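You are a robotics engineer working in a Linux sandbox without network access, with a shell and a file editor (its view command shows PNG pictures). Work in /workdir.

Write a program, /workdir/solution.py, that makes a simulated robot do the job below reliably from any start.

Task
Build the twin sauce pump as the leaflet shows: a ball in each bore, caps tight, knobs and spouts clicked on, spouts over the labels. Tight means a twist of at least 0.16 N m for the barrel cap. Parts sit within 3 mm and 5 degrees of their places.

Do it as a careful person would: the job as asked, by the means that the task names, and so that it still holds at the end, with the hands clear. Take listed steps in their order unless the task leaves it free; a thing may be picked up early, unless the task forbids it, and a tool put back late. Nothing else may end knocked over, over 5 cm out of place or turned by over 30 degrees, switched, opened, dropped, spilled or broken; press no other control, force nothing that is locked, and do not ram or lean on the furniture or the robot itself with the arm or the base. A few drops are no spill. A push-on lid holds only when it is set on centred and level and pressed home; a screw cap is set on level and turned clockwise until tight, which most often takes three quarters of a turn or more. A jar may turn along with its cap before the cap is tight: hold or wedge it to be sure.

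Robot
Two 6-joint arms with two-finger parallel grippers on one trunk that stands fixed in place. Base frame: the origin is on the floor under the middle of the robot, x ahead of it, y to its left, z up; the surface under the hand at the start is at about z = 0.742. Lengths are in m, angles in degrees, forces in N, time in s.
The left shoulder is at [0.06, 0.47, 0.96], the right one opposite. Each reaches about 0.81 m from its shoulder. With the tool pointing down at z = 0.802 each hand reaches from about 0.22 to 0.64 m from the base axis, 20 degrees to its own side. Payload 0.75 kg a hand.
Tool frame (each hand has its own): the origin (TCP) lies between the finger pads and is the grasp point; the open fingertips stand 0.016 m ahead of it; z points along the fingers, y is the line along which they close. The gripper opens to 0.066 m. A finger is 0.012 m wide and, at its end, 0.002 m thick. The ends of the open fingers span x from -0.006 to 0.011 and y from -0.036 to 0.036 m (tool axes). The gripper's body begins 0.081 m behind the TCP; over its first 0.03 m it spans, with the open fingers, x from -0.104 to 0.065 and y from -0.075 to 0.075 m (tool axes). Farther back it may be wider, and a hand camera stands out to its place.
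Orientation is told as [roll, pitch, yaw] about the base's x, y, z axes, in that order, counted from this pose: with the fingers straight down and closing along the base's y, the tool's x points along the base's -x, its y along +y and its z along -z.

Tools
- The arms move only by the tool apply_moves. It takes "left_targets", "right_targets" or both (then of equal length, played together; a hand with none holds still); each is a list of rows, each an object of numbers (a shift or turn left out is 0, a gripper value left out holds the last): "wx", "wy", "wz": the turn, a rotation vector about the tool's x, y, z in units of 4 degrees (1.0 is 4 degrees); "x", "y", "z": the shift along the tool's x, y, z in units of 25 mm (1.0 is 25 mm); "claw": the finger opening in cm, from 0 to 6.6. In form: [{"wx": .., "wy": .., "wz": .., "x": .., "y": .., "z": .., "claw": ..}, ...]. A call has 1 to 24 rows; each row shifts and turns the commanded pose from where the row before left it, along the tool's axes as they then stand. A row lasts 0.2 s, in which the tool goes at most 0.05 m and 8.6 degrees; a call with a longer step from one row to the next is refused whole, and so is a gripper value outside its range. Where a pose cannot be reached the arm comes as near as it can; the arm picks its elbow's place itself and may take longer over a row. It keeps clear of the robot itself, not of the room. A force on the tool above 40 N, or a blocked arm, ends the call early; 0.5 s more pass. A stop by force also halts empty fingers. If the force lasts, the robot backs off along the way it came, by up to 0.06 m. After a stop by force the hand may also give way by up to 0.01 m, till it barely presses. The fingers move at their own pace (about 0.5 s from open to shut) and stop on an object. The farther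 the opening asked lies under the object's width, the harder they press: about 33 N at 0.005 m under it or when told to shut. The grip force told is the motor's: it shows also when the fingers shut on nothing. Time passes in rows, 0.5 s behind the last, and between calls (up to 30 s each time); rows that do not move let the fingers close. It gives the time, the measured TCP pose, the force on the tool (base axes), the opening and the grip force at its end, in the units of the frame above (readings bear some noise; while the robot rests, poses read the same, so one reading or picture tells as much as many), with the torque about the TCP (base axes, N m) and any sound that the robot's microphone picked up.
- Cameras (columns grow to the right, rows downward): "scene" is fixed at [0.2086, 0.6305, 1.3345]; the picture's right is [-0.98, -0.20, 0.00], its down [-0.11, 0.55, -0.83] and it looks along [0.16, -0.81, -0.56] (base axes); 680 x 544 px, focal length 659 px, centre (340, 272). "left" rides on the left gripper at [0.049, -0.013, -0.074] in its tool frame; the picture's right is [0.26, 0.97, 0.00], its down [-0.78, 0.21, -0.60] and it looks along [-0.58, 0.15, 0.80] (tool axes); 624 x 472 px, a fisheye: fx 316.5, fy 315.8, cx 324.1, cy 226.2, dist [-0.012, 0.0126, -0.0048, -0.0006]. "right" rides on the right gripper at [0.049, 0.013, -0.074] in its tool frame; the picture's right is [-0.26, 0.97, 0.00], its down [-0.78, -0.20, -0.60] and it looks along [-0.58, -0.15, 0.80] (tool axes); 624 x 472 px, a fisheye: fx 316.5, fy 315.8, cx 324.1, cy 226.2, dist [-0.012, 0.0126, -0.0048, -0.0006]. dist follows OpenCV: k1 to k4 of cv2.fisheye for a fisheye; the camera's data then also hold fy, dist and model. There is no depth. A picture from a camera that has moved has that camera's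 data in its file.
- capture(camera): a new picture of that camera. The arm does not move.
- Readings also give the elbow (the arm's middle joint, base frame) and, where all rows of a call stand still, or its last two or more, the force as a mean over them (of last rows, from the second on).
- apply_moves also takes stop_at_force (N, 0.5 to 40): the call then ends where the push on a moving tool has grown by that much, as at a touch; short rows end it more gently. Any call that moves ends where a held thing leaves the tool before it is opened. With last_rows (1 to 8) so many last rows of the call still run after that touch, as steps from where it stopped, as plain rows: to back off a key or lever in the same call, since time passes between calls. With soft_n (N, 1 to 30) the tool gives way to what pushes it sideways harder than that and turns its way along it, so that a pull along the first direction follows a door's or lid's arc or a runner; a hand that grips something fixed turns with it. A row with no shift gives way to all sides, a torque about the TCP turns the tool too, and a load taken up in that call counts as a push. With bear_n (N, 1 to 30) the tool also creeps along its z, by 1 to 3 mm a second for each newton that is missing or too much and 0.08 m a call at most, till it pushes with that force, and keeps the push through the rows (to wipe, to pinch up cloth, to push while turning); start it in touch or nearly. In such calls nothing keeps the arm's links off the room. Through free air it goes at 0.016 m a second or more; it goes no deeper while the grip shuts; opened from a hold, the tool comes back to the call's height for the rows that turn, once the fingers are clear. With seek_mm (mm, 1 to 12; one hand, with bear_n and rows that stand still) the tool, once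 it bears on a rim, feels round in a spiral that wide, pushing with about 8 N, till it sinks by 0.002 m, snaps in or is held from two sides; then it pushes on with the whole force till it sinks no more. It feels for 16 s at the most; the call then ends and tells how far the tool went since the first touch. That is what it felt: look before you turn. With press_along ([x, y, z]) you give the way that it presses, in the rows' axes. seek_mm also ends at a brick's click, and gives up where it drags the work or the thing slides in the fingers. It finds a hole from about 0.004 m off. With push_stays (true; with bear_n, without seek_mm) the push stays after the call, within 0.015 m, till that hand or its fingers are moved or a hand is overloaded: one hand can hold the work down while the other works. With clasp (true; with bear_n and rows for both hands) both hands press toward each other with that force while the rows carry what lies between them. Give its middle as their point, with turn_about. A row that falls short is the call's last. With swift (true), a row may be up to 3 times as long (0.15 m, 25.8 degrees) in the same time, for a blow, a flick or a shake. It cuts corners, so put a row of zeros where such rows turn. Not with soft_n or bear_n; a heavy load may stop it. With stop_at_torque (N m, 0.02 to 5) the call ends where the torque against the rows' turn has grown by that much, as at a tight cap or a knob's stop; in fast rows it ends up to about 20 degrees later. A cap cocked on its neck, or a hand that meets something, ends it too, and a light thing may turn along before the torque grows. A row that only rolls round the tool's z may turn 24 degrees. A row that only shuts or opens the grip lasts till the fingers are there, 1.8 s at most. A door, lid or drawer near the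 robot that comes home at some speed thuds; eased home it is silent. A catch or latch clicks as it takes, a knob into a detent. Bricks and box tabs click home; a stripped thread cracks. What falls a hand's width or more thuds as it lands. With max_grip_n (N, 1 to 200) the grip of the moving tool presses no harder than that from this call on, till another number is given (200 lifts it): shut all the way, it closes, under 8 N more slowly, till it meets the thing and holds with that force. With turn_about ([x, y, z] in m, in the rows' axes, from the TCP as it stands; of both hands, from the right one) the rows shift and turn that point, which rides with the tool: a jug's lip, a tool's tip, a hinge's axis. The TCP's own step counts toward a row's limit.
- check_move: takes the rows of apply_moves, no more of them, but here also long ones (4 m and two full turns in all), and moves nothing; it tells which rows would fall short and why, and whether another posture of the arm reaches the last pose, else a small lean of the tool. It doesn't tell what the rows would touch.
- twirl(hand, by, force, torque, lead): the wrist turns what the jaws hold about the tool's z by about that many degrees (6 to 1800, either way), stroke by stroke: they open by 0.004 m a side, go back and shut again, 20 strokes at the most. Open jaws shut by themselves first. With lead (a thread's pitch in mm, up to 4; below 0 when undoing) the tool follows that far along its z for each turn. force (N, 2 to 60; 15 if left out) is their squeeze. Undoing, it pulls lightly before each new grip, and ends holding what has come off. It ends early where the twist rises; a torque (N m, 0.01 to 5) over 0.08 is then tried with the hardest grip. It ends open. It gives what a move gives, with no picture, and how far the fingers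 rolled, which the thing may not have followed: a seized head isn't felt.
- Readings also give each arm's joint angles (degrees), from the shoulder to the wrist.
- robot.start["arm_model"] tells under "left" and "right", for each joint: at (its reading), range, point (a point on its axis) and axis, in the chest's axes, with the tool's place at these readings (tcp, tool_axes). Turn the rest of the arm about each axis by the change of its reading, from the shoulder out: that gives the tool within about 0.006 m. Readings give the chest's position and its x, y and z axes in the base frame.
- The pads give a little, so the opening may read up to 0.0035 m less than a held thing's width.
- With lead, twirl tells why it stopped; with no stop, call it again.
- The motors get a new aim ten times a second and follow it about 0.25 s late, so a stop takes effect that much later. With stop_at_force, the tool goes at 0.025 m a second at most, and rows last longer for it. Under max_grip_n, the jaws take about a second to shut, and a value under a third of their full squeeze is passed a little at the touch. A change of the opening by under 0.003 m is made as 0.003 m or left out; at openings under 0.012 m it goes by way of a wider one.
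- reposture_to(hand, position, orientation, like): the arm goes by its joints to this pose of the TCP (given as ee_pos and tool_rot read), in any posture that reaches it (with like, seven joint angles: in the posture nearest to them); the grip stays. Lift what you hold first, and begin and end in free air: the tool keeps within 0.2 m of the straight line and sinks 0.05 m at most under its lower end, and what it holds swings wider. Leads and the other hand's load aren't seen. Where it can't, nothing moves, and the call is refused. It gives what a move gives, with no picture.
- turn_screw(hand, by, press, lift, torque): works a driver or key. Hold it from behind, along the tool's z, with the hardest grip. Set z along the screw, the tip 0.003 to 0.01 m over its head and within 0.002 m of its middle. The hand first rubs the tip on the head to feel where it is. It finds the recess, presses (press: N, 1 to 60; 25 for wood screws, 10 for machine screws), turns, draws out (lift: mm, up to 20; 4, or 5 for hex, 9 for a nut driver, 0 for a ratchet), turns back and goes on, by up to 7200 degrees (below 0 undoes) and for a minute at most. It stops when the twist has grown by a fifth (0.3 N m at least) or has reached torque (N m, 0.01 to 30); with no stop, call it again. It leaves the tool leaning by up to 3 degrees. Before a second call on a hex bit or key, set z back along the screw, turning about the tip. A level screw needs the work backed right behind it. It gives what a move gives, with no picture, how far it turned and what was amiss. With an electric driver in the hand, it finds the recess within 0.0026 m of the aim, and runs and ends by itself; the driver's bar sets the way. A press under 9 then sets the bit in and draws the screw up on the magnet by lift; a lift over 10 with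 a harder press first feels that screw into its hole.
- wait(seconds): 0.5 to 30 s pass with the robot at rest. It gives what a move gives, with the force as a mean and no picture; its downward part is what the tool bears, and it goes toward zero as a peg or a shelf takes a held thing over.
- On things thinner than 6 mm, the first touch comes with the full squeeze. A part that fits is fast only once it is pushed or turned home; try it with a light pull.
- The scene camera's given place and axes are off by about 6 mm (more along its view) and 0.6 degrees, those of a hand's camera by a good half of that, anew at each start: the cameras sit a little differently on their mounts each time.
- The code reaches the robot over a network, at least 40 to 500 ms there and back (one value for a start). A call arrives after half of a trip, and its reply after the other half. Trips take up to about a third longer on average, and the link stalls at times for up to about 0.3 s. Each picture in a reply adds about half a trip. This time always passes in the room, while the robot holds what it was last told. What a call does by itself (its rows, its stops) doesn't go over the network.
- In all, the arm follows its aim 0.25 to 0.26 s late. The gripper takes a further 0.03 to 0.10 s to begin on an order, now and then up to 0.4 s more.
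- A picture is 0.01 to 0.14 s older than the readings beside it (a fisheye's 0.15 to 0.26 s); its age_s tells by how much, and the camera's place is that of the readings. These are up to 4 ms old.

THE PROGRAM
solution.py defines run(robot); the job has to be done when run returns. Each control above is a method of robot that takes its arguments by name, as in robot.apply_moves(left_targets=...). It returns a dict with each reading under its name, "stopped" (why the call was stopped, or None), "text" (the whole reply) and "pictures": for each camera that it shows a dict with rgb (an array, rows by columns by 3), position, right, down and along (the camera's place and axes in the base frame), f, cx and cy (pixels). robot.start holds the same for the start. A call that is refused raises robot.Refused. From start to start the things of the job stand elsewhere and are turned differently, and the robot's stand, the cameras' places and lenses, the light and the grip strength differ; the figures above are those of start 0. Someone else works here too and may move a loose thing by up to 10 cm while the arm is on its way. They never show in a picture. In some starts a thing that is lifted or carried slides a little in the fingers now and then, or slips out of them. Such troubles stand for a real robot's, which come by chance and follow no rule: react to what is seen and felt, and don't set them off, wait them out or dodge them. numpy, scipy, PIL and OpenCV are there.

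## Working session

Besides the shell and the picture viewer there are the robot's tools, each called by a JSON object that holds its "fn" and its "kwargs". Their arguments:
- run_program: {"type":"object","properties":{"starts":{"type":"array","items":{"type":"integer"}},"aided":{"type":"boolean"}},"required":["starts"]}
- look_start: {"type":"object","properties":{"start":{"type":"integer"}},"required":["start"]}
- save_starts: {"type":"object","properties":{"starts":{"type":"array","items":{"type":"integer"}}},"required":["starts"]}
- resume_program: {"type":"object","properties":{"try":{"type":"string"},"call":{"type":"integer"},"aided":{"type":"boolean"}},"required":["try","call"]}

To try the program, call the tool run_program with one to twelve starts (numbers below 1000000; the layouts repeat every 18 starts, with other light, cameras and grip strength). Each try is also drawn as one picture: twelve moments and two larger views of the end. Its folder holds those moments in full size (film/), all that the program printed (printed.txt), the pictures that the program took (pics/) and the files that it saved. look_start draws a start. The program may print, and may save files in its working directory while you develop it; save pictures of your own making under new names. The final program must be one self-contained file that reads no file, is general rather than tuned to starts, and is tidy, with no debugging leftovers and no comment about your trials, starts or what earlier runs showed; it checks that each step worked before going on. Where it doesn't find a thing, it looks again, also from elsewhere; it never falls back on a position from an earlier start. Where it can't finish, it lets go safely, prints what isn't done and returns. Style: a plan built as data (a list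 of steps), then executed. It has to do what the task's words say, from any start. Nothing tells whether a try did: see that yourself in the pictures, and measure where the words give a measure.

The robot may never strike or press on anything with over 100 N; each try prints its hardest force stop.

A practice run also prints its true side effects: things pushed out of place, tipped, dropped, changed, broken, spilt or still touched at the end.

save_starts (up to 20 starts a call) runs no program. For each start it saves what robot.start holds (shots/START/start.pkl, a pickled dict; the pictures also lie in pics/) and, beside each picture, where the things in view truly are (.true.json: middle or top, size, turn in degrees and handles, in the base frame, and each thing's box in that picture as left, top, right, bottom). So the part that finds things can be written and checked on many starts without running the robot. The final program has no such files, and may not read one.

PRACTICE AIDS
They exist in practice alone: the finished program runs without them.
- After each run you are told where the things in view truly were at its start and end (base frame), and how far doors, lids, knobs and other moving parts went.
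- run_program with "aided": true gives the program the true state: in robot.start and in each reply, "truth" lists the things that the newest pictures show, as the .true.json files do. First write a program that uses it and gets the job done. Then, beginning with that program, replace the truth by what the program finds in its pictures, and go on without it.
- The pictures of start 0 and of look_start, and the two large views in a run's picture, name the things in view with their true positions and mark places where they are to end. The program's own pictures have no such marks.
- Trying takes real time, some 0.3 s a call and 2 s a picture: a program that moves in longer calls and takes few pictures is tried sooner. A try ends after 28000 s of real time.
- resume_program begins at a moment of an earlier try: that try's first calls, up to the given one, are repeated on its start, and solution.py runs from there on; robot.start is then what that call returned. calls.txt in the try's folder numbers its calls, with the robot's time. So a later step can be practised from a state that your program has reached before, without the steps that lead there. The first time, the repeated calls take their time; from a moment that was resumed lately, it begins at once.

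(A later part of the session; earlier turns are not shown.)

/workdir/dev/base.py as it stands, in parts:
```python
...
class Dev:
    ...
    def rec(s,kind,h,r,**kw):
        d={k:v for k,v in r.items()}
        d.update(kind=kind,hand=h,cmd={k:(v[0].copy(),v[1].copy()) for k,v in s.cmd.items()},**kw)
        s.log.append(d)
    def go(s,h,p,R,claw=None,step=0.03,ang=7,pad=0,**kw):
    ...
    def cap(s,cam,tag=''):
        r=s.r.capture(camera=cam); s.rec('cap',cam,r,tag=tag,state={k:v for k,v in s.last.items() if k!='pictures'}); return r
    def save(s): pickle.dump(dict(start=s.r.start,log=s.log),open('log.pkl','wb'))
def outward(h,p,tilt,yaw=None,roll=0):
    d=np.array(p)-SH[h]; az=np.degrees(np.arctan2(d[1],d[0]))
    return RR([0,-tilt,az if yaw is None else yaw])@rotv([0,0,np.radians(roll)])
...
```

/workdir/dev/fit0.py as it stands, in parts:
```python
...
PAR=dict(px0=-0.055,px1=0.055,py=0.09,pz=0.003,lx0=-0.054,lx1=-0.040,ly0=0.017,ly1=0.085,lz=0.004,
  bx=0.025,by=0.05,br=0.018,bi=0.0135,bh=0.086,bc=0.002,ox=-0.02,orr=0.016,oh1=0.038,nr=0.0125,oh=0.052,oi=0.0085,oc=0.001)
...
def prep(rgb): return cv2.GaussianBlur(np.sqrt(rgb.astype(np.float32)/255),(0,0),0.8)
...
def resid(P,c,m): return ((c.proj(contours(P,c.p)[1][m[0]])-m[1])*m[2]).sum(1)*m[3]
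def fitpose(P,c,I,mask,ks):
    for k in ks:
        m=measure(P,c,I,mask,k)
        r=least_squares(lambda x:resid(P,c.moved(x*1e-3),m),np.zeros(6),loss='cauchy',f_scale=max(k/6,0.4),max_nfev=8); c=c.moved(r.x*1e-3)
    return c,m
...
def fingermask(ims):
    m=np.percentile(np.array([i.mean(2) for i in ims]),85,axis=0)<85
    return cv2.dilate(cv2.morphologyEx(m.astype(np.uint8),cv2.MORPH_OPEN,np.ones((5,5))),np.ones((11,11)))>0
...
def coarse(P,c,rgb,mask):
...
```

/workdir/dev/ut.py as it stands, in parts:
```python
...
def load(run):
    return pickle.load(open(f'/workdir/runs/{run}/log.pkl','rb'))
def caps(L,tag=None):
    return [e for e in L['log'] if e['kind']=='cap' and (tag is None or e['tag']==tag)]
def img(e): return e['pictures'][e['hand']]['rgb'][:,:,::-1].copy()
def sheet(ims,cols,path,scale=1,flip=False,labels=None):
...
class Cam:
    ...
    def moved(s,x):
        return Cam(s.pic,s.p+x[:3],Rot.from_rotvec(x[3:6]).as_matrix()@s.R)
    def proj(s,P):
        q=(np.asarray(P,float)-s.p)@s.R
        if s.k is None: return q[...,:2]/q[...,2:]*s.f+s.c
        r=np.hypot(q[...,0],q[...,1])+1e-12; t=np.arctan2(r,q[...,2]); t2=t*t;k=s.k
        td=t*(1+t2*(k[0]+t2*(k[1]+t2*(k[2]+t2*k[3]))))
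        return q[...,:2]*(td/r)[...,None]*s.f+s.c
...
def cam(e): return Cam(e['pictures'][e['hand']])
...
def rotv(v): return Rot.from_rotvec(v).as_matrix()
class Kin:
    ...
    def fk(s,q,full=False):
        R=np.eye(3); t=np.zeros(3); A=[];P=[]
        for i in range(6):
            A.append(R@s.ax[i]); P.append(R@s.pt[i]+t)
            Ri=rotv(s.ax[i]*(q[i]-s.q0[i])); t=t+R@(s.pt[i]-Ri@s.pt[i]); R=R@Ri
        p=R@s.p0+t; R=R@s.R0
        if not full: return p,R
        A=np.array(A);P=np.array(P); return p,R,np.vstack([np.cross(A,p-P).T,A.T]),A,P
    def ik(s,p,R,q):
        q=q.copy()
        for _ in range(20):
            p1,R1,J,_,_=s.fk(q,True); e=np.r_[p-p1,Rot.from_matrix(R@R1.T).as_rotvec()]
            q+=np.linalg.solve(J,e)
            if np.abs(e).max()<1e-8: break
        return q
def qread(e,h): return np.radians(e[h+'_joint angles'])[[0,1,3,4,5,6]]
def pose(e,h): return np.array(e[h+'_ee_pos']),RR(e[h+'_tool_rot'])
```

View /workdir/tmp/a.png

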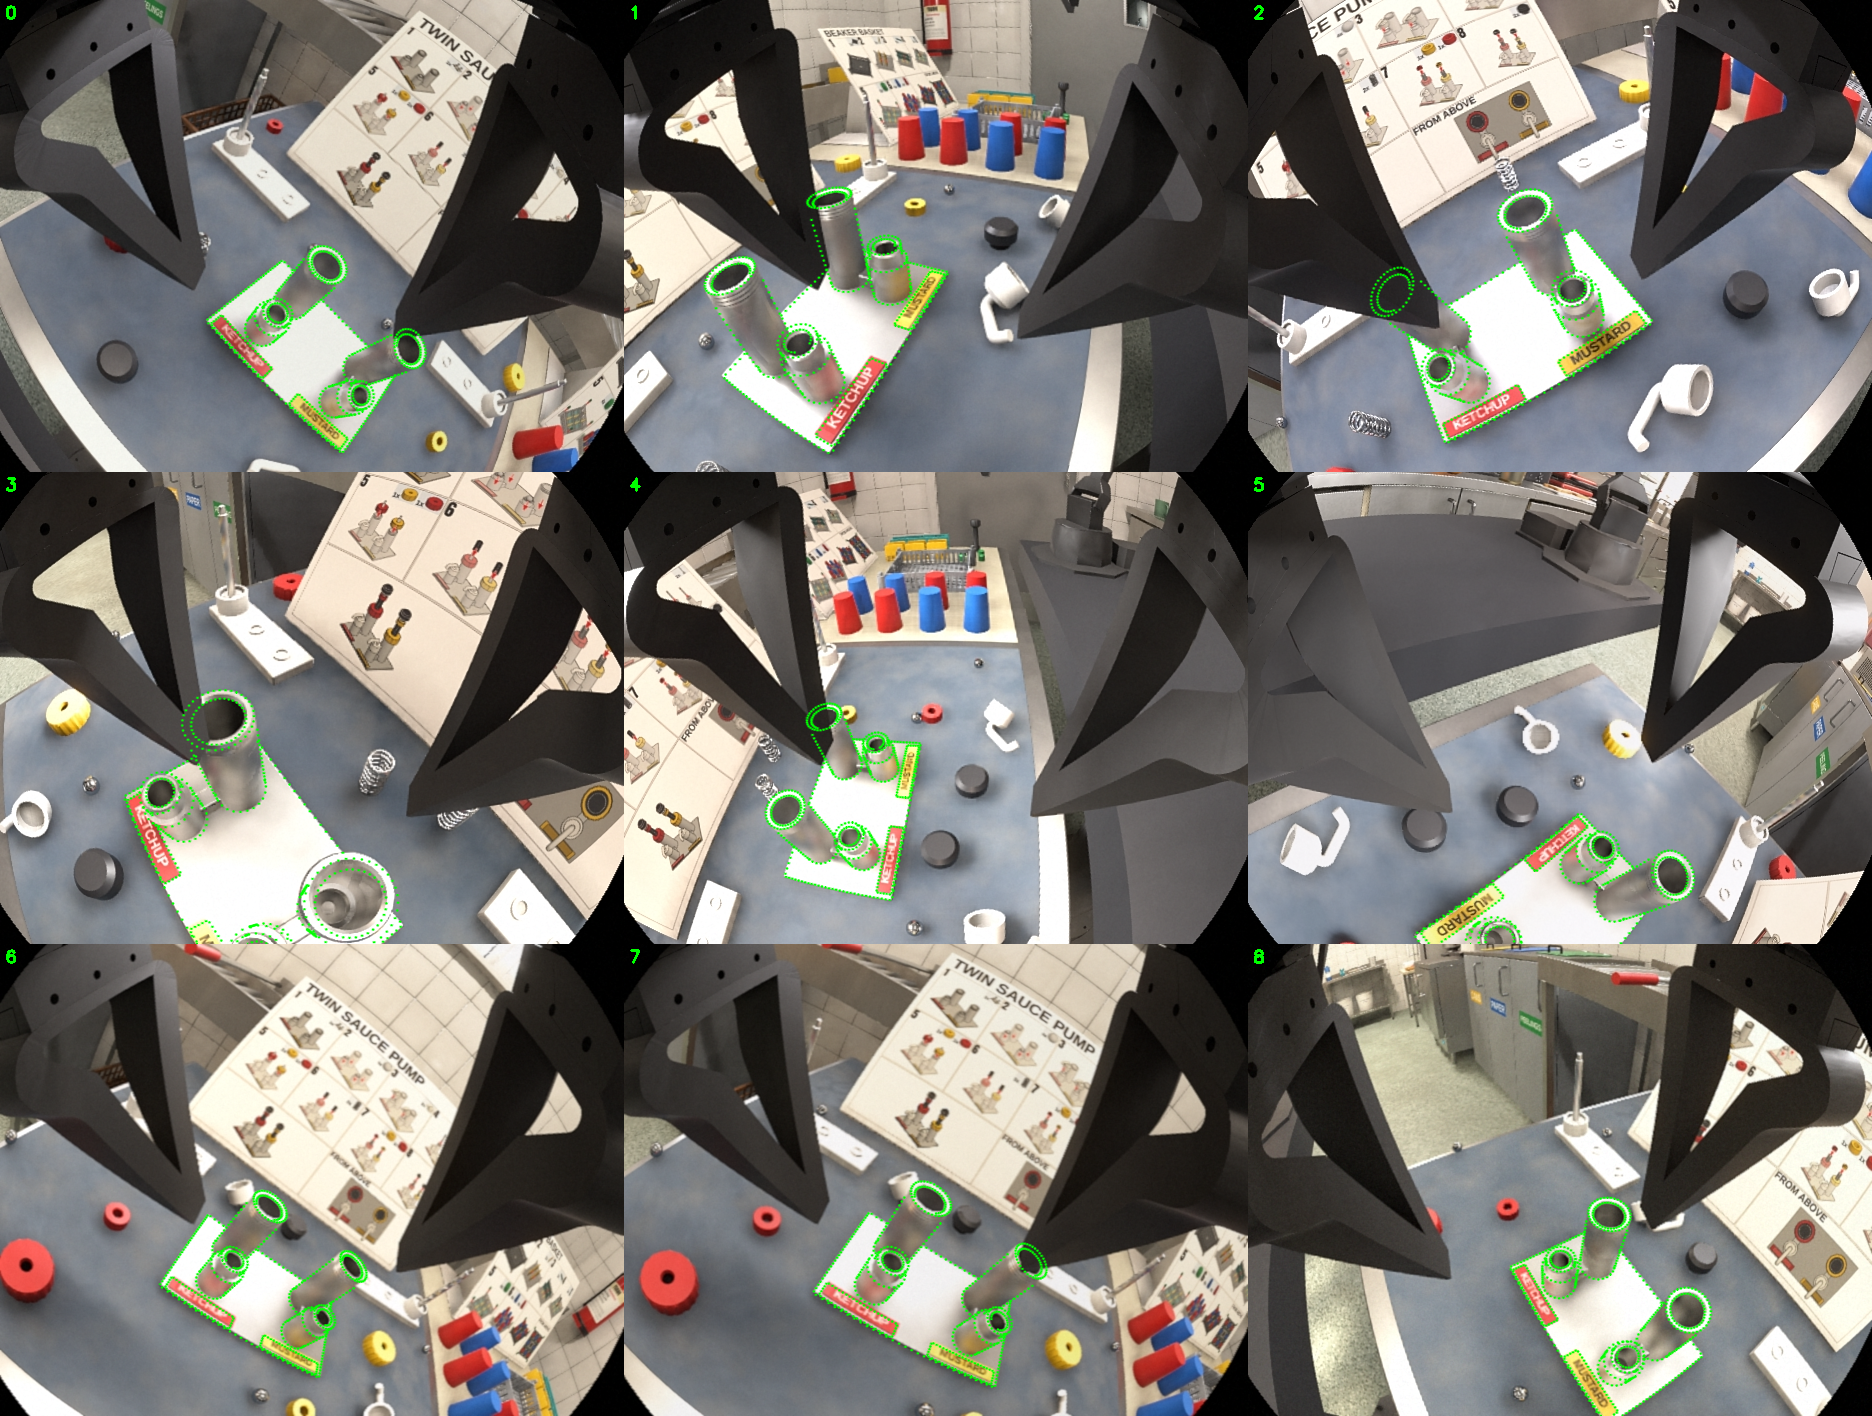

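```bash
cd /workdir/dev; cat > t2.py <<'EOF'
from fit0 import *
import sys
V=pickle.load(open('V.pkl','rb')); P=dict(PAR)
free=[k for k in P if k not in('by','px0','pz')]
for v in V: v['I']=prep(v['c'].pic['rgb'])
for it,k in enumerate([6,5,4,3,3,2.5,2.5,2]):
    H=np.eye(len(free))*1e-2; g=np.zeros(len(free)); st=[]
    for v in V[it%2::2] if it<6 else V:
        v['c'],m=fitpose(P,v['c'],v['I'],v['mask'],[k+2,k]); r=resid(P,v['c'],m); w=1/(1+(r/max(k/6,0.4))**2)
        v['res']=np.mean(np.abs(r)<0.7); st.append(v['res'])
        Jc=np.array([(resid(P,v['c'].moved(np.eye(6)[i]*1e-5),m)-r)/1e-2 for i in range(6)]).T
        Jp=np.array([(resid({**P,f:P[f]+1e-5},v['c'],m)-r)/1e-2 for f in free]).T
        A=Jc.T@(w[:,None]*Jc);B=Jc.T@(w[:,None]*Jp)
        H+=Jp.T@(w[:,None]*Jp)-B.T@np.linalg.solve(A,B); g+=Jp.T@(w*r)-B.T@np.linalg.solve(A,Jc.T@(w*r))
    dx=-np.linalg.solve(H,g)*1.5
    for f,d in zip(free,dx): P[f]+=d*1e-3
    print(np.mean(st).round(3),{f:round(float(P[f])*1e3,1) for f in P},flush=True)
for v in V:
    v['c'],m=fitpose(P,v['c'],v['I'],v['mask'],[8,5,3,2]); v['res']=np.mean(np.abs(resid(P,v['c'],m))<0.7); del v['I']
pickle.dump(V,open('V2.pkl','wb')); pickle.dump(P,open('P.pkl','wb'))
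print(np.sort([round(v['res'],2) for v in V])[:20])
EOF
time python3 t2.py
```

```text
0.512 {'px0': -55.0, 'px1': 54.4, 'py': 89.4, 'pz': 3.0, 'lx0': -55.6, 'lx1': -40.8, 'ly0': 15.6, 'ly1': 84.2, 'lz': 3.6, 'bx': 24.3, 'by': 50.0, 'br': 17.7, 'bi': 12.8, 'bh': 83.5, 'bc': 2.0, 'ox': -21.5, 'orr': 15.4, 'oh1': 35.0, 'nr': 11.5, 'oh': 49.9, 'oi': 8.5, 'oc': 3.0}
0.748 {'px0': -55.0, 'px1': 54.3, 'py': 89.4, 'pz': 3.0, 'lx0': -55.1, 'lx1': -40.5, 'ly0': 15.9, 'ly1': 84.1, 'lz': 3.7, 'bx': 24.6, 'by': 50.0, 'br': 17.7, 'bi': 12.8, 'bh': 83.4, 'bc': 1.7, 'ox': -21.4, 'orr': 15.3, 'oh1': 35.1, 'nr': 11.1, 'oh': 49.8, 'oi': 8.4, 'oc': 3.6}
0.814 {'px0': -55.0, 'px1': 54.2, 'py': 89.4, 'pz': 3.0, 'lx0': -55.2, 'lx1': -40.5, 'ly0': 15.9, 'ly1': 84.2, 'lz': 3.7, 'bx': 24.6, 'by': 50.0, 'br': 17.8, 'bi': 12.8, 'bh': 83.5, 'bc': 1.7, 'ox': -21.5, 'orr': 15.4, 'oh1': 35.2, 'nr': 10.8, 'oh': 49.9, 'oi': 8.4, 'oc': 3.6}
0.84 {'px0': -55.0, 'px1': 54.3, 'py': 89.4, 'pz': 3.0, 'lx0': -55.2, 'lx1': -40.5, 'ly0': 15.9, 'ly1': 84.2, 'lz': 3.7, 'bx': 24.6, 'by': 50.0, 'br': 17.8, 'bi': 12.8, 'bh': 83.4, 'bc': 1.7, 'ox': -21.5, 'orr': 15.4, 'oh1': 35.2, 'nr': 10.7, 'oh': 49.8, 'oi': 8.4, 'oc': 3.6}
0.848 {'px0': -55.0, 'px1': 54.3, 'py': 89.4, 'pz': 3.0, 'lx0': -55.2, 'lx1': -40.4, 'ly0': 15.9, 'ly1': 84.2, 'lz': 3.7, 'bx': 24.6, 'by': 50.0, 'br': 17.8, 'bi': 12.8, 'bh': 83.4, 'bc': 1.7, 'ox': -21.5, 'orr': 15.4, 'oh1': 35.3, 'nr': 10.5, 'oh': 49.9, 'oi': 8.3, 'oc': 3.7}
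0.855 {'px0': -55.0, 'px1': 54.3, 'py': 89.4, 'pz': 3.0, 'lx0': -55.2, 'lx1': -40.5, 'ly0': 15.9, 'ly1': 84.1, 'lz': 3.7, 'bx': 24.6, 'by': 50.0, 'br': 17.8, 'bi': 12.8, 'bh': 83.3, 'bc': 1.7, 'ox': -21.5, 'orr': 15.4, 'oh1': 35.2, 'nr': 10.5, 'oh': 49.8, 'oi': 8.3, 'oc': 3.6}
0.856 {'px0': -55.0, 'px1': 54.3, 'py': 89.4, 'pz': 3.0, 'lx0': -55.2, 'lx1': -40.5, 'ly0': 15.9, 'ly1': 84.2, 'lz': 3.7, 'bx': 24.6, 'by': 50.0, 'br': 17.8, 'bi': 12.8, 'bh': 83.3, 'bc': 1.7, 'ox': -21.5, 'orr': 15.4, 'oh1': 35.3, 'nr': 10.4, 'oh': 49.8, 'oi': 8.3, 'oc': 3.6}
0.868 {'px0': -55.0, 'px1': 54.3, 'py': 89.4, 'pz': 3.0, 'lx0': -55.2, 'lx1': -40.4, 'ly0': 15.9, 'ly1': 84.2, 'lz': 3.7, 'bx': 24.6, 'by': 50.0, 'br': 17.8, 'bi': 12.8, 'bh': 83.3, 'bc': 1.7, 'ox': -21.5, 'orr': 15.4, 'oh1': 35.3, 'nr': 10.3, 'oh': 49.8, 'oi': 8.3, 'oc': 3.6}
[0.67 0.7  0.73 0.75 0.76 0.76 0.76 0.77 0.78 0.78 0.79 0.79 0.8  0.8
 0.8  0.8  0.81 0.81 0.81 0.81]
real	1m43.237s
user	1m40.371s
sys	0m0.644s
```

```bash
cd /workdir/dev; cat >> ut.py <<'EOF'
def sideview(c,base,rr,zr,res=0.0001,axis=np.array([0,0,1.]),tick=0.005):
    d=c.p-base; d=d-axis*(d@axis); d/=np.linalg.norm(d); u=np.cross(axis,d)
    Z,U=np.meshgrid(np.arange(zr[1],zr[0],-res),np.arange(-rr,rr,res),indexing='ij')
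    uv=c.proj(base+U[...,None]*u+Z[...,None]*axis).astype(np.float32)
    im=cv2.remap(c.pic['rgb'][:,:,::-1].copy(),uv[...,0],uv[...,1],cv2.INTER_CUBIC)
    for z in np.arange(np.ceil(zr[0]/tick)*tick,zr[1],tick):
        for x in np.arange(-np.floor(rr/tick)*tick,rr,tick):
            cv2.circle(im,(int(round((x+rr)/res)),int(round((zr[1]-z)/res))),1,(0,255,0),-1)
        cv2.putText(im,'%d'%round(z*1000),(0,int((zr[1]-z)/res)+4),0,0.35,(0,255,0),1)
    return im
EOF
cat > t3.py <<'EOF'
from fit0 import *
V=pickle.load(open('V2.pkl','rb')); P=pickle.load(open('P.pkl','rb'))
L=load('004_start0'); C=caps(L,'pump'); mask=fingermask([img(e) for e in L['log'] if e['kind']=='cap' and e['hand']=='right'])
ims=[]
for i in (5,6):
    c0=cam(C[i]); c0.p=c0.p-[0.45,-0.09,0.742]; rgb=c0.pic['rgb']
    sc,c=coarse(P,c0,rgb,mask); c,m=fitpose(P,c,prep(rgb),mask,[10,8,6,4,3,2])
    print(c.p)
    ims.append(sideview(c,np.array([P['ox'],-0.05,0]),0.022,(-0.01,0.06)))
    ims.append(sideview(c,np.array([P['bx'],-0.05,0]),0.022,(0.03,0.1)))
sheet(ims,4,'../tmp/a.png')
# kinematic errors
np.set_printoptions(precision=2,suppress=True,linewidth=200)
for run in('005_start1','005_start2','005_start10'):
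  for h in('left','right'):
    W=[v for v in V if v['run']==run and v['h']==h]; K=Kin(W[0]['start'],h); D=[]
    for v in W:
        c0=v['c0']; p,R=pose(v['state'],h); Rm=np.array([[0.2552,0.9669,0],[-0.7763,0.2049,-0.5961],[-0.5764,0.1521,0.8029]]).T
        if h=='right': Rm=Rm*[[-1,1,1],[1,-1,-1],[-1,1,1]]
        pm=np.array([0.0486,-0.0128 if h=='left' else 0.0128,-0.073])
        Rt=c0.R@Rm.T; pt=c0.p+v['org']-Rt@pm; q=K.ik(pt,Rt,qread(v['state'],h))
        D.append((q,v['c'].p+v['org'],v['c'].R,Rm,pm,np.degrees(Rot.from_matrix(v['c'].R@c0.R.T).as_rotvec()),(v['c'].p-c0.p)*1e3))
    def grav(q):
        p,R,J,A,Pt=K.fk(q,True); ms=[(Pt[1]*0.4+Pt[2]*0.6,0.8,1),(Pt[2]*0.5+Pt[4]*0.5,0.9,2),(p-0.13*R[:,2],0.7,4)]
        return np.array([sum(A[j]@np.cross(x-Pt[j],[0,0,-9.8*m]) for x,m,k in ms if k>=j) for j in range(6)])
    G=[grav(d[0]) for d in D]
    def res(x,mode):
        o=[]
        for d,g in zip(D,G):
            dq=np.radians(x[:6]+(g*np.r_[0,x[15:19],0] if mode else 0))
            p,R=K.fk(d[0]+dq); pc=p+R@(d[4]+x[6:9]*1e-3); Rc=R@rotv(np.radians(x[9:12]))@d[3]
            o.append(np.r_[(pc-d[1]-x[12:15]*1e-3)*1e3,np.degrees(Rot.from_matrix(Rc@d[2].T).as_rotvec())*3])
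        return np.r_[np.ravel(o),x[:6]/5,x[6:9]/3,x[9:12]/0.3,x[12:15]/2,x[15:]/3]
    print(run,h,'raw rot',np.mean([d[5] for d in D],0),np.std([d[5] for d in D],0),'pos',np.mean([d[6] for d in D],0),np.std([d[6] for d in D],0))
    for mode in(0,1):
        r=least_squares(res,np.zeros(19),args=(mode,)); e=r.fun[:6*len(D)].reshape(-1,6)
        print('   ',r.x[:6],r.x[6:9],r.x[9:12],r.x[12:15],r.x[15:],'rms',e.std(0)/[1,1,1,3,3,3])
EOF
python3 t3.py
```

```text
[-0.11147101 -0.06831713  0.15384676]
[-0.1477858  -0.00608929  0.12110704]
005_start1 left raw rot [ 1.67 -1.57  0.57] [0.35 0.51 0.58] pos [ 0.85 -2.49 -4.94] [1.83 1.28 1.55]
    [ 0.67 -0.06  0.64 -3.   -0.02  2.42] [-2.3  -0.78  0.59] [-0.22 -0.06  0.  ] [-1.93  2.56  1.64] [0. 0. 0. 0.] rms [0.53 0.39 0.49 0.08 0.09 0.07]
    [ 0.66  0.41  0.35 -3.   -0.12  2.42] [-2.35 -0.82  0.17] [-0.22 -0.05  0.  ] [-1.59  2.05  0.93] [-0.04  0.06 -0.04 -0.12] rms [0.55 0.39 0.46 0.09 0.1  0.07]
005_start1 right raw rot [-2.47  0.85  4.28] [0.79 1.14 0.49] pos [  9.13 -10.17  -4.23] [4.21 3.56 2.39]
    [-1.02  0.18  0.35  1.19  2.   -6.05] [ 1.27 -2.54  0.97] [ 0.01 -0.    0.  ] [-3.69 -1.76 -0.38] [0. 0. 0. 0.] rms [2.52 2.62 0.95 0.75 0.77 0.15]
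    [-0.99  1.13  0.94  1.23  2.14 -6.04] [ 1.2  -2.64 -1.31] [ 0.07 -0.04  0.  ] [-3.34 -0.87 -1.15] [-0.06 -0.24 -0.16 -2.98] rms [2.5  2.57 0.88 0.74 0.78 0.15]
005_start2 left raw rot [ 2.16  0.64 -0.93] [0.34 0.79 0.24] pos [ 7.69  4.03 -5.81] [3.53 4.53 3.75]
    [ 0.54 -0.36 -0.53 -0.99  3.06  0.02] [-4.33  1.91  5.57] [-0.18 -0.11 -0.01] [-8.4  -3.31  5.38] [0. 0. 0. 0.] rms [2.98 2.62 2.56 0.24 0.75 0.14]
    [ 0.56  1.84 -1.46 -1.01  2.6   0.07] [-4.43  1.75  3.75] [-0.18 -0.13 -0.  ] [-6.59 -6.11  2.03] [-0.19  0.14 -0.21 -1.14] rms [2.91 2.61 2.53 0.28 0.72 0.13]
005_start2 right raw rot [ 2.44  3.76 -5.21] [0.47 0.3  0.35] pos [ 0.69 -3.86 -0.49] [4.54 2.8  2.86]
    [-1.11 -0.26  0.38  3.5  -0.03  3.25] [-2.71  0.02  0.26] [-0.08 -0.17  0.01] [-0.64  2.73  0.37] [0. 0. 0. 0.] rms [0.33 0.34 0.3  0.08 0.07 0.05]
    [-1.11 -0.39  0.25  3.5   0.    3.26] [-2.7   0.04  0.23] [-0.08 -0.17  0.01] [-0.82  2.51  0.56] [ 0.01  0.06 -0.02 -0.22] rms [0.33 0.34 0.3  0.08 0.07 0.05]
005_start10 left raw rot [ 2.45 -5.72 -5.57] [0.59 0.31 0.56] pos [ -7.39 -11.51  -8.98] [3.16 2.1  3.29]
    [ 1.7   0.58 -0.19 -5.27 -1.91 -2.33] [-0.   -2.    3.12] [-0.48 -0.26  0.03] [6.27 4.02 2.47] [0. 0. 0. 0.] rms [0.74 0.59 0.56 0.1  0.16 0.13]
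    [ 1.71  0.86 -1.82 -5.29 -2.03 -2.3 ] [-0.01 -2.06  2.65] [-0.47 -0.27  0.03] [6.08 4.01 2.14] [-0.03  0.51  0.09  0.04] rms [0.68 0.55 0.54 0.12 0.17 0.13]
005_start10 right raw rot [-1.36 -0.64  6.43] [0.67 0.89 0.51] pos [ 5.18 -5.77 -2.8 ] [2.37 2.42 1.13]
    [-0.21  0.11  0.02  1.01  0.51 -7.37] [-2.19  0.25  1.46] [-0.06  0.2  -0.03] [-2.68  2.28  0.23] [0. 0. 0. 0.] rms [0.62 0.43 0.44 0.08 0.12 0.07]
    [-0.2   0.07 -0.41  1.01  0.45 -7.37] [-2.19  0.18  1.72] [-0.06  0.2  -0.03] [-2.73  2.22  0.19] [-0.    0.14  0.03  0.51] rms [0.6  0.44 0.43 0.08 0.11 0.07]
```

View /workdir/tmp/a.png

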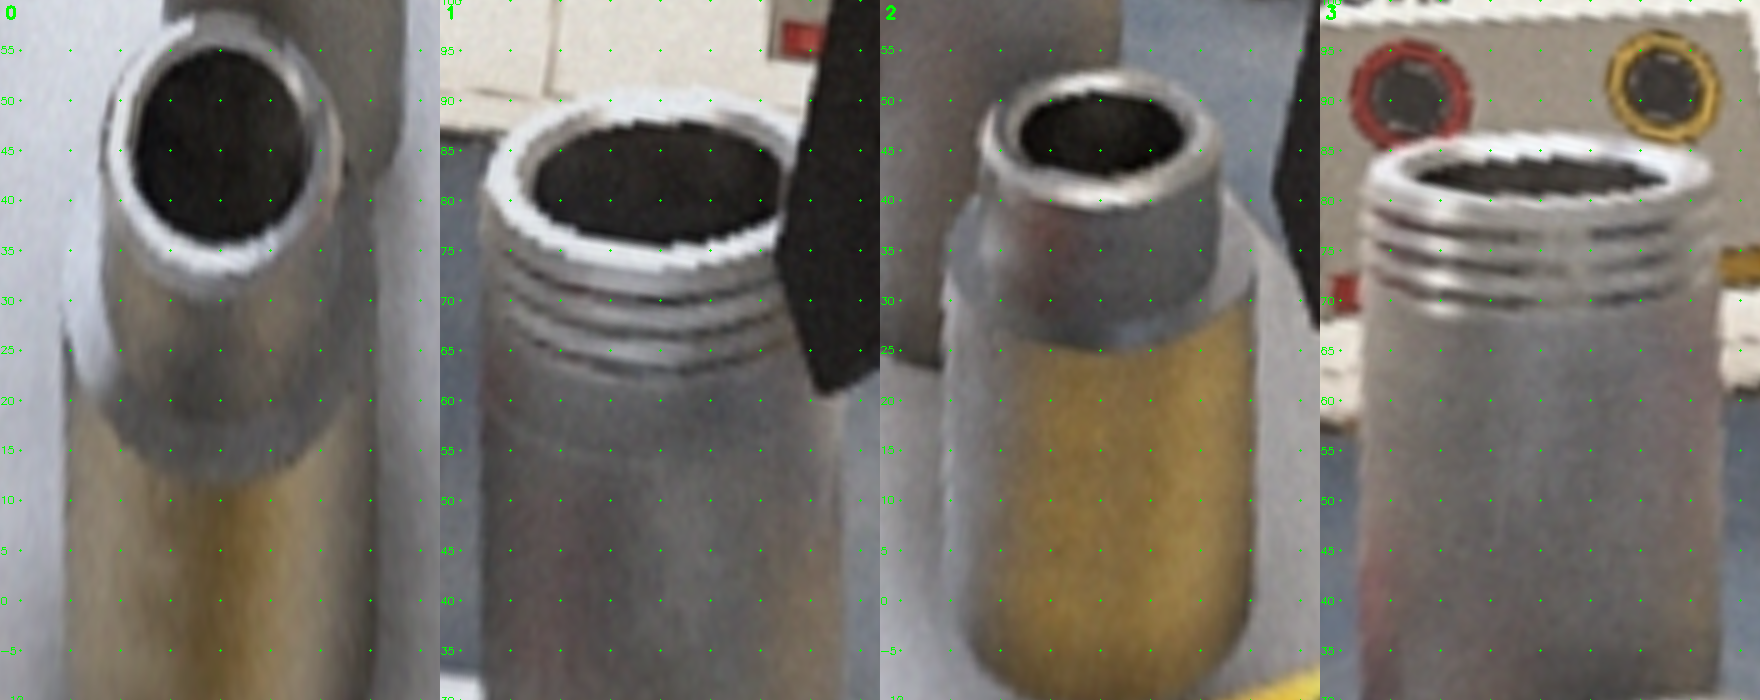

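```bash
cd /workdir/dev; python3 - <<'EOF'
import pickle
P=pickle.load(open('P.pkl','rb')); P.update(oh=0.047,oc=0.001,nr=0.012,oh1=0.032); pickle.dump(P,open('P0.pkl','wb'))
s=open('t2.py').read().replace("V=pickle.load(open('V.pkl','rb')); P=dict(PAR)","V=pickle.load(open('V2.pkl','rb')); P=pickle.load(open('P0.pkl','rb'))").replace('[6,5,4,3,3,2.5,2.5,2]','[2.5,2,2,2]').replace("open('V2.pkl','wb')","open('V3.pkl','wb')").replace("[8,5,3,2]","[3,2]")
open('t2b.py','w').write(s)
EOF
python3 t2b.py
cat > t4.py <<'EOF'
from fit0 import *
V=pickle.load(open('V3.pkl','rb')); P=pickle.load(open('P.pkl','rb'))
np.set_printoptions(precision=2,suppress=True,linewidth=200)
ALL=[]
for run in('005_start1','005_start2','005_start10'):
  for h in('left','right'):
    W=[v for v in V if v['run']==run and v['h']==h]; K=Kin(W[0]['start'],h); D=[]
    Rm=np.array([[0.2552,0.9669,0],[-0.7763,0.2049,-0.5961],[-0.5764,0.1521,0.8029]]).T
    if h=='right': Rm=Rm*[[-1,1,1],[1,-1,-1],[-1,1,1]]
    u,_,vt=np.linalg.svd(Rm); Rm=u@vt
    pm=np.array([0.0486,-0.0128 if h=='left' else 0.0128,-0.073])
    for v in W:
        c0=v['c0']; p,R=pose(v['state'],h)
        Rt=c0.R@Rm.T; pt=c0.p+v['org']-Rt@pm; q=K.ik(pt,Rt,qread(v['state'],h))
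        D.append((q,v['c'].p+v['org'],v['c'].R,Rm,pm,v))
    dm=np.array([pose(v['state'],h)[1].T@(v['c0'].p+v['org']-pose(v['state'],h)[0]) for v in W])*1e3
    dr=np.array([np.degrees(Rot.from_matrix(pose(v['state'],h)[1].T@v['c0'].R@Rm.T).as_rotvec()) for v in W])
    print(run,h,'mount',dm.mean(0),dm.std(0),dr.mean(0),dr.std(0),'q-qread',np.degrees(np.array([d[0]-qread(d[5]['state'],h) for d in D])).std(0))
    def pred(x,d):
        p,R=K.fk(d[0]+np.radians(x[:6])); return p+R@(d[4]+x[6:9]*1e-3)-x[12:15]*1e-3,R@rotv(np.radians(x[9:12]))@d[3]
    def res(x):
        o=[]
        for d in D:
            pc,Rc=pred(x,d); o.append(np.r_[(pc-d[1])*1e3,np.degrees(Rot.from_matrix(Rc@d[2].T).as_rotvec())*3])
        return np.r_[np.ravel(o),x[:6]/15,x[6:9]/9,x[9:12]/0.9,x[12:15]/10]
    r=least_squares(res,np.zeros(15),loss='cauchy')
    for i,d in enumerate(D):
        v=d[5]; pc,Rc=pred(r.x,d); c,m=fitpose(P,Cam(v['c'].pic,pc-v['org'],Rc),prep(v['c'].pic['rgb']),v['mask'],[4,3,2,2]); D[i]=(d[0],c.p+v['org'],c.R)+d[3:]; v['c']=c
    r=least_squares(res,r.x,loss='cauchy'); e=r.fun[:6*len(D)].reshape(-1,6)
    print('   ',r.x[:6],r.x[6:9],r.x[9:12],r.x[12:15],'rms',e.std(0)/[1,1,1,3,3,3])
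    # error at the TCP
    E=[]
    for d in D:
        pc,Rc=pred(r.x,d); t=Rm.T@(-pm); E.append((pc+Rc@t-d[1]-d[2]@t)*1e3)
    print('    at tcp',np.std(E,0))
pickle.dump(V,open('V4.pkl','wb'))
EOF
python3 t4.py
```

```text
0.856 {'px0': -55.0, 'px1': 54.3, 'py': 89.4, 'pz': 3.0, 'lx0': -55.3, 'lx1': -40.4, 'ly0': 15.9, 'ly1': 84.2, 'lz': 3.8, 'bx': 24.6, 'by': 50.0, 'br': 17.8, 'bi': 12.7, 'bh': 83.4, 'bc': 1.7, 'ox': -21.5, 'orr': 15.3, 'oh1': 33.8, 'nr': 12.0, 'oh': 47.2, 'oi': 8.3, 'oc': 0.9}
0.874 {'px0': -55.0, 'px1': 54.3, 'py': 89.4, 'pz': 3.0, 'lx0': -55.2, 'lx1': -40.4, 'ly0': 15.9, 'ly1': 84.2, 'lz': 3.8, 'bx': 24.6, 'by': 50.0, 'br': 17.8, 'bi': 12.8, 'bh': 83.4, 'bc': 1.7, 'ox': -21.5, 'orr': 15.3, 'oh1': 35.1, 'nr': 12.0, 'oh': 47.2, 'oi': 8.3, 'oc': 0.9}
0.887 {'px0': -55.0, 'px1': 54.3, 'py': 89.4, 'pz': 3.0, 'lx0': -55.3, 'lx1': -40.4, 'ly0': 15.9, 'ly1': 84.2, 'lz': 3.8, 'bx': 24.6, 'by': 50.0, 'br': 17.8, 'bi': 12.7, 'bh': 83.4, 'bc': 1.7, 'ox': -21.5, 'orr': 15.4, 'oh1': 35.3, 'nr': 12.0, 'oh': 47.2, 'oi': 8.3, 'oc': 0.9}
0.885 {'px0': -55.0, 'px1': 54.3, 'py': 89.4, 'pz': 3.0, 'lx0': -55.2, 'lx1': -40.4, 'ly0': 15.9, 'ly1': 84.2, 'lz': 3.7, 'bx': 24.6, 'by': 50.0, 'br': 17.8, 'bi': 12.8, 'bh': 83.4, 'bc': 1.7, 'ox': -21.5, 'orr': 15.4, 'oh1': 35.3, 'nr': 12.0, 'oh': 47.2, 'oi': 8.3, 'oc': 0.9}
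[0.69 0.72 0.78 0.79 0.79 0.79 0.8  0.81 0.81 0.81 0.82 0.82 0.82 0.83
 0.83 0.83 0.83 0.83 0.83 0.83]
005_start1 left mount [ 48.73 -13.68 -74.53] [0.85 0.49 0.19] [-0.05 -0.02 -0.08] [0.03 0.05 0.03] q-qread [0.03 0.06 0.09 0.23 0.06 0.23]
    [ 0.67 -0.18  0.62 -2.97  0.13  2.39] [-2.21 -0.91 -0.32] [-0.24 -0.05  0.  ] [-2.43  2.97  3.48] rms [0.46 0.33 0.46 0.07 0.08 0.06]
    at tcp [0.39 0.26 0.49]
005_start1 right mount [ 48.77  12.69 -72.64] [0.27 0.2  0.15] [-0.01 -0.08  0.01] [0.04 0.04 0.03] q-qread [0.03 0.03 0.05 0.06 0.04 0.05]
    [-0.37 -0.1   0.13  0.9   2.69 -5.3 ] [ 0.76 -2.99  2.4 ] [-0.18  0.05  0.01] [-8.2   0.24  1.31] rms [0.4  0.23 0.4  0.09 0.09 0.06]
    at tcp [0.35 0.19 0.37]
005_start2 left mount [ 48.5  -13.56 -74.41] [0.95 0.38 0.16] [ 0.04 -0.01 -0.07] [0.06 0.07 0.06] q-qread [0.06 0.09 0.1  0.2  0.05 0.25]
    [ 0.8  -0.22  0.16 -0.79  2.41  0.2 ] [-4.59  2.44  4.36] [-0.11 -0.14 -0.01] [-12.26  -2.6    2.88] rms [1.71 1.8  0.92 0.45 0.33 0.51]
    at tcp [1.14 1.35 0.7 ]
005_start2 right mount [ 48.65  12.92 -72.76] [0.26 0.28 0.17] [-0.02 -0.04  0.08] [0.06 0.07 0.04] q-qread [0.03 0.06 0.07 0.08 0.05 0.09]
    [-0.97 -0.22  0.31  3.46 -0.01  3.4 ] [-2.84  0.07 -0.08] [-0.08 -0.14  0.01] [-1.69  3.56  0.55] rms [0.36 0.33 0.26 0.07 0.07 0.05]
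    at tcp [0.28 0.27 0.24]
005_start10 left mount [ 48.46 -12.43 -74.45] [0.75 0.44 0.17] [ 0.01 -0.05 -0.09] [0.04 0.04 0.04] q-qread [0.05 0.07 0.08 0.11 0.04 0.12]
    [ 1.34  0.56 -0.21 -5.12 -1.93 -2.78] [ 0.06 -1.88  2.7 ] [-0.48 -0.24  0.03] [8.71 5.89 3.03] rms [0.65 0.45 0.49 0.11 0.15 0.12]
    at tcp [0.57 0.28 0.44]
005_start10 right mount [ 48.91  12.79 -73.12] [0.2  0.35 0.17] [ 0.02 -0.01 -0.  ] [0.04 0.02 0.03] q-qread [0.03 0.05 0.07 0.06 0.05 0.04]
    [-0.14  0.12 -0.05  0.99  0.59 -7.31] [-2.12  0.26  1.15] [-0.07  0.2  -0.03] [-3.24  2.59  0.75] rms [0.41 0.37 0.37 0.08 0.08 0.06]
    at tcp [0.33 0.31 0.28]
```

```bash
cd /workdir/dev; cat > t5.py <<'EOF'
from fit0 import *
np.set_printoptions(precision=2,suppress=True,linewidth=200)
for run in('005_start1','005_start2','005_start10'):
  L=load(run)
  for h in('left','right'):
    K=Kin(L['start'],h); E=[];T=[];DQ=[];prev=None; W=[]
    for e in L['log']:
        if e['hand']!=h or e['kind']=='cap': continue
        q=qread(e,h); p,R=pose(e,h); pc,Rc=e['cmd'][h]; qm=K.ik(p,R,q); qc=K.ik(pc,Rc,q)
        J=K.fk(qm,True)[2]
        if e['kind']=='wait': W.append(np.degrees(qm-prev))
        if prev is not None and e.get('tag','').startswith('fr'):
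            E.append(np.degrees(qc-qm)); T.append(-J.T@np.r_[e[h+'_ft_force'],e[h+'_wrist_torque']]); DQ.append(np.degrees(qm-prev))
        prev=qm
    E,T,DQ=map(np.array,(E,T,DQ))
    fit=[np.polyfit(E[:,j],T[:,j],1) for j in range(6)]
    print(run,h,'kp Nm/deg',np.array([f[0] for f in fit]),'zero at',np.array([-f[1]/f[0] for f in fit]),'res',np.array([np.std(T[:,j]-np.polyval(fit[j],E[:,j])) for j in range(6)]))
    print('   up',np.array([np.median(E[DQ[:,j]>0.12,j]) for j in range(6)]),np.array([np.std(E[DQ[:,j]>0.12,j]) for j in range(6)]),'down',np.array([np.median(E[DQ[:,j]<-0.12,j]) for j in range(6)]),np.array([np.std(E[DQ[:,j]<-0.12,j]) for j in range(6)]),'wait',np.abs(W).max(0))
    C=[e for e in caps(L) if e['hand']==h]
    A=np.vstack([np.c_[pose(e['state'],h)[1],np.eye(3)] for e in C]); b=np.concatenate([cam(e).p-pose(e['state'],h)[0] for e in C]); x=np.linalg.lstsq(A,b,rcond=None)[0]
    print('   cam',x*1e3,(A@x-b).std()*1e3, 'fk(q)-ee',np.mean([K.fk(qread(e['state'],h))[0]-pose(e['state'],h)[0] for e in C],0)*1e3,np.std([K.fk(qread(e['state'],h))[0]-pose(e['state'],h)[0] for e in C],0)*1e3)
EOF
python3 t5.py 2>/dev/null; sed -n 20,30p ../runs/005_start2/calls.txt
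```

```text
005_start1 left kp Nm/deg [ 0.73  0.41  5.27  0.19 -2.7  -0.09] zero at [ 0.01  0.99 -0.14 -0.16 -0.15  0.19] res [0.26 1.07 1.54 0.1  1.53 0.05]
   up [ 0.11  0.51  0.32  0.06 -0.11  0.2 ] [0.09 0.15 0.19 0.19 0.17 0.16] down [-0.05 -0.97 -0.45 -0.23 -0.44  0.02] [0.12 0.11 0.25 0.17 0.17 0.23] wait [0.06 0.14 0.25 0.13 0.21 0.11]
   cam [ 48.48 -12.86 -73.94  -1.17  -0.56   0.57] 0.149559374916634 fk(q)-ee [ 0.05 -0.17  0.03] [0.27 0.24 0.31]
005_start1 right kp Nm/deg [ 0.89  0.37  4.88  0.07 -3.13 -0.08] zero at [-0.07  0.95 -0.2   0.46  0.14 -0.36] res [0.27 1.02 1.57 0.09 1.19 0.03]
   up [ 0.12  0.62  0.23  0.53  0.33 -0.14] [0.11 0.19 0.28 0.16 0.2  0.19] down [-0.22 -0.85 -0.56  0.34 -0.19 -0.47] [0.09 0.14 0.26 0.21 0.23 0.13] wait [0.05 0.08 0.17 0.36 0.19 0.21]
   cam [ 48.58  12.87 -73.89   0.25   0.02  -1.26] 0.16208348728100586 fk(q)-ee [ 0.11 -0.14 -0.05] [0.23 0.21 0.33]
005_start2 left kp Nm/deg [ 0.85  0.57  5.2   0.05 -3.84 -0.07] zero at [-0.23  0.55 -0.16  0.86 -0.04 -0.77] res [0.24 1.11 1.   0.09 1.09 0.04]
   up [-0.05  0.53  0.38  1.05  0.11 -0.72] [0.1  0.1  0.13 0.2  0.14 0.22] down [-0.39 -1.04 -0.69  0.78 -0.34 -1.01] [0.12 0.12 0.19 0.19 0.2  0.22] wait [0.18 0.16 0.31 0.31 0.28 0.36]
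   cam [ 48.56 -12.87 -73.81  -0.8   -0.87   0.66] 0.13762895775479062 fk(q)-ee [ 0.27 -0.16 -0.24] [0.22 0.2  0.27]
005_start2 right kp Nm/deg [ 0.82 -0.28  6.52  0.02 -5.88 -0.02] zero at [ 0.05 -1.98  0.08 -0.06 -0.2   0.13] res [0.33 1.3  1.4  0.11 1.72 0.03]
   up [ 0.27  0.33  0.54  0.2  -0.06  0.29] [0.15 0.24 0.19 0.23 0.16 0.19] down [-0.1  -1.34 -0.35 -0.06 -0.43 -0.05] [0.1  0.18 0.24 0.2  0.15 0.16] wait [0.04 0.1  0.23 0.24 0.24 0.13]
   cam [ 48.52  12.85 -74.07   0.24   0.09  -1.34] 0.14284975618155918 fk(q)-ee [ 0.1  -0.03 -0.18] [0.25 0.22 0.3 ]
005_start10 left kp Nm/deg [ 1.01  0.42  5.65  0.06 -3.42 -0.07] zero at [ 0.04  0.76  0.26 -0.28 -0.46 -0.17] res [0.28 1.23 1.23 0.1  1.58 0.04]
   up [ 0.18  0.34  0.77 -0.08 -0.38 -0.01] [0.11 0.22 0.18 0.23 0.19 0.14] down [-0.07 -1.36 -0.19 -0.32 -0.77 -0.36] [0.07 0.17 0.19 0.18 0.17 0.2 ] wait [0.12 0.09 0.25 0.31 0.27 0.1 ]
   cam [ 48.56 -12.87 -74.     0.64   0.74   0.38] 0.18122534331955353 fk(q)-ee [-0.18  0.06  0.03] [0.22 0.25 0.29]
005_start10 right kp Nm/deg [ 0.69  0.15  5.97  0.32 -4.83 -0.1 ] zero at [ 0.07  2.15 -0.15 -0.02  0.05 -0.2 ] res [0.29 1.29 1.31 0.09 1.44 0.04]
   up [0.2  0.39 0.29 0.18 0.21 0.03] [0.08 0.28 0.24 0.17 0.16 0.17] down [-0.05 -1.35 -0.61 -0.25 -0.19 -0.4 ] [0.07 0.1  0.17 0.15 0.19 0.18] wait [0.09 0.15 0.44 0.13 0.43 0.31]
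   cam [ 48.59  12.88 -74.02  -0.14  -0.05  -1.04] 0.16175553732730152 fk(q)-ee [-0.04  0.13  0.05] [0.26 0.25 0.31]
20 42.4 s capture
21 46.5 s apply_moves
22 46.8 s capture
23 50.1 s apply_moves
24 52.5 s apply_moves
25 53.0 s capture
26 58.1 s apply_moves
27 58.5 s capture
28 61.1 s apply_moves
29 61.5 s capture
30 67.3 s apply_moves
```

```bash
cd /workdir/dev; cat > t6.py <<'EOF'
from fit0 import *
np.set_printoptions(precision=2,suppress=True,linewidth=200)
Rm0=np.array([[0.2552,0.9669,0],[-0.7763,0.2049,-0.5961],[-0.5764,0.1521,0.8029]]).T
for run in('005_start1','005_start2','005_start10'):
  L=load(run)
  for h in('left','right'):
    Rm=Rm0 if h=='left' else Rm0*[[-1,1,1],[1,-1,-1],[-1,1,1]]
    C=[e for e in caps(L) if e['hand']==h]
    A=np.vstack([np.c_[pose(e['state'],h)[1],np.eye(3)] for e in C]); b=np.concatenate([cam(e).p-pose(e['state'],h)[0] for e in C]); x=np.linalg.lstsq(A,b,rcond=None)[0]
    M=Rot.from_matrix([pose(e['state'],h)[1].T@cam(e).R for e in C]).mean().as_matrix()
    out=[]
    for bias in (0,1):
        az=[];el=[]
        for e in C:
            c=cam(e); R=c.R@M.T; w=c.p-bias*x[3:]-R@(x[:3]+[0,0,0.1998])-[0.06,0.47 if h=='left' else -0.47,0.96]; az.append(np.degrees(np.arctan2(w[1],w[0])))
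        az=np.array(az); per=np.arange(0.04,0.2,0.00002); s=np.abs(np.exp(2j*np.pi*az[None]/per[:,None]).mean(1)); out+=[per[s.argmax()].round(4),s.max().round(2),s[np.argmin(abs(per-360/4096))].round(2)]
    print(run,h,out)
    if run=='005_start1': print(M.round(4).T.ravel().tolist())
EOF
python3 t6.py
cd ..; cat > dev/e3.py <<'EOF'
def run(robot):
    d=Dev(robot); rng=np.random.default_rng(1); h='right'
    d.go('left',[0.27,0.40,1.02],[0,0,0])
    def wait(tag,s=0.5):
        r=robot.wait(seconds=s); d.last=r; d.rec('wait',h,r,tag=tag)
    p=np.array([0.40,-0.16,0.90]); R=outward(h,p,15)
    d.go(h,p,R,pad=2,claw=0)
    for k in range(8):
        d.go(h,p+rng.normal(0,0.01,3),R); d.log[-1]['tag']='settle'
        for i in range(3): wait('settle_w')
    for ax in range(3):
        e=np.eye(3)[ax]
        for k in list(range(1,7))+list(range(5,-7,-1))+list(range(-5,1)):
            d.go(h,p+e*0.003*k,R,pad=4); d.log[-1]['tag']='fr%d'%ax
    for k in range(80):
        s=[0.001,0.003,0.01,0.02][k%4]
        d.go(h,d.cmd[h][0]*0.8+0.2*p+rng.normal(0,s,3)*0.7,R@rotv(rng.normal(0,s*2,3)),pad=4); d.log[-1]['tag']='frr'
    # press on the table
    for p,t in (([0.36,-0.28,0.80],0),([0.51,-0.22,0.80],20)):
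        p=np.array(p); R=outward(h,p,t); d.go(h,p+[0,0,0.08],R); d.go(h,p,R,pad=2)
        for z in np.r_[np.arange(0.765,0.699,-0.005),np.arange(0.71,0.79,0.01)]:
            r=d.go(h,[p[0],p[1],z],R,pad=3,step=0.01); d.log[-1]['tag']='press'
            if r['stopped']: print(r['text']); break
        d.go(h,p+[0,0,0.02],R,pad=2); d.log[-1]['tag']='press'
    r=d.go(h,p-[0,0,0.07],R,stop_at_force=8,step=0.005); d.log[-1]['tag']='stop'; print(r['text'])
    wait('stop'); wait('stop')
    r=d.go(h,p-[0,0,0.03],R,pad=3); d.log[-1]['tag']='stop'; print(r['text'])
    d.go(h,p+[0,0,0.1],R)
    # push the pump sideways
    q=np.array([0.45,-0.19,0.80]); R=outward(h,q,0,yaw=90); d.go(h,q+[0,0,0.1],R); d.go(h,q+[0.025,0,0],R,pad=2); d.cap(h,'before')
    for y in np.arange(-0.17,-0.125,0.005):
        r=d.go(h,[0.475,y,0.80],R,pad=2,step=0.005); d.log[-1]['tag']='side'
        if r['stopped']: print(r['text']); break
    d.go(h,q+[0.025,0,0],R,pad=2); d.cap(h,'after'); d.go(h,q+[0,0,0.15],R)
    d.save()
EOF
cat dev/base.py dev/e3.py > solution.py
```

```text
005_start1 left [np.float64(0.1487), np.float64(0.47), np.float64(0.17), np.float64(0.0919), np.float64(0.46), np.float64(0.21)]
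[0.2566, 0.9665, -0.0006, -0.7757, 0.2055, -0.5967, -0.5766, 0.1536, 0.8025]
005_start1 right [np.float64(0.1695), np.float64(0.45), np.float64(0.09), np.float64(0.1695), np.float64(0.48), np.float64(0.04)]
[-0.2554, 0.9668, -0.0007, -0.7755, -0.2053, -0.597, -0.5773, -0.1519, 0.8023]
005_start2 left [np.float64(0.0558), np.float64(0.49), np.float64(0.28), np.float64(0.0434), np.float64(0.45), np.float64(0.11)]
005_start2 right [np.float64(0.0856), np.float64(0.52), np.float64(0.26), np.float64(0.0856), np.float64(0.52), np.float64(0.21)]
005_start10 left [np.float64(0.0612), np.float64(0.43), np.float64(0.3), np.float64(0.081), np.float64(0.45), np.float64(0.12)]
005_start10 right [np.float64(0.0419), np.float64(0.46), np.float64(0.12), np.float64(0.1336), np.float64(0.47), np.float64(0.11)]
```

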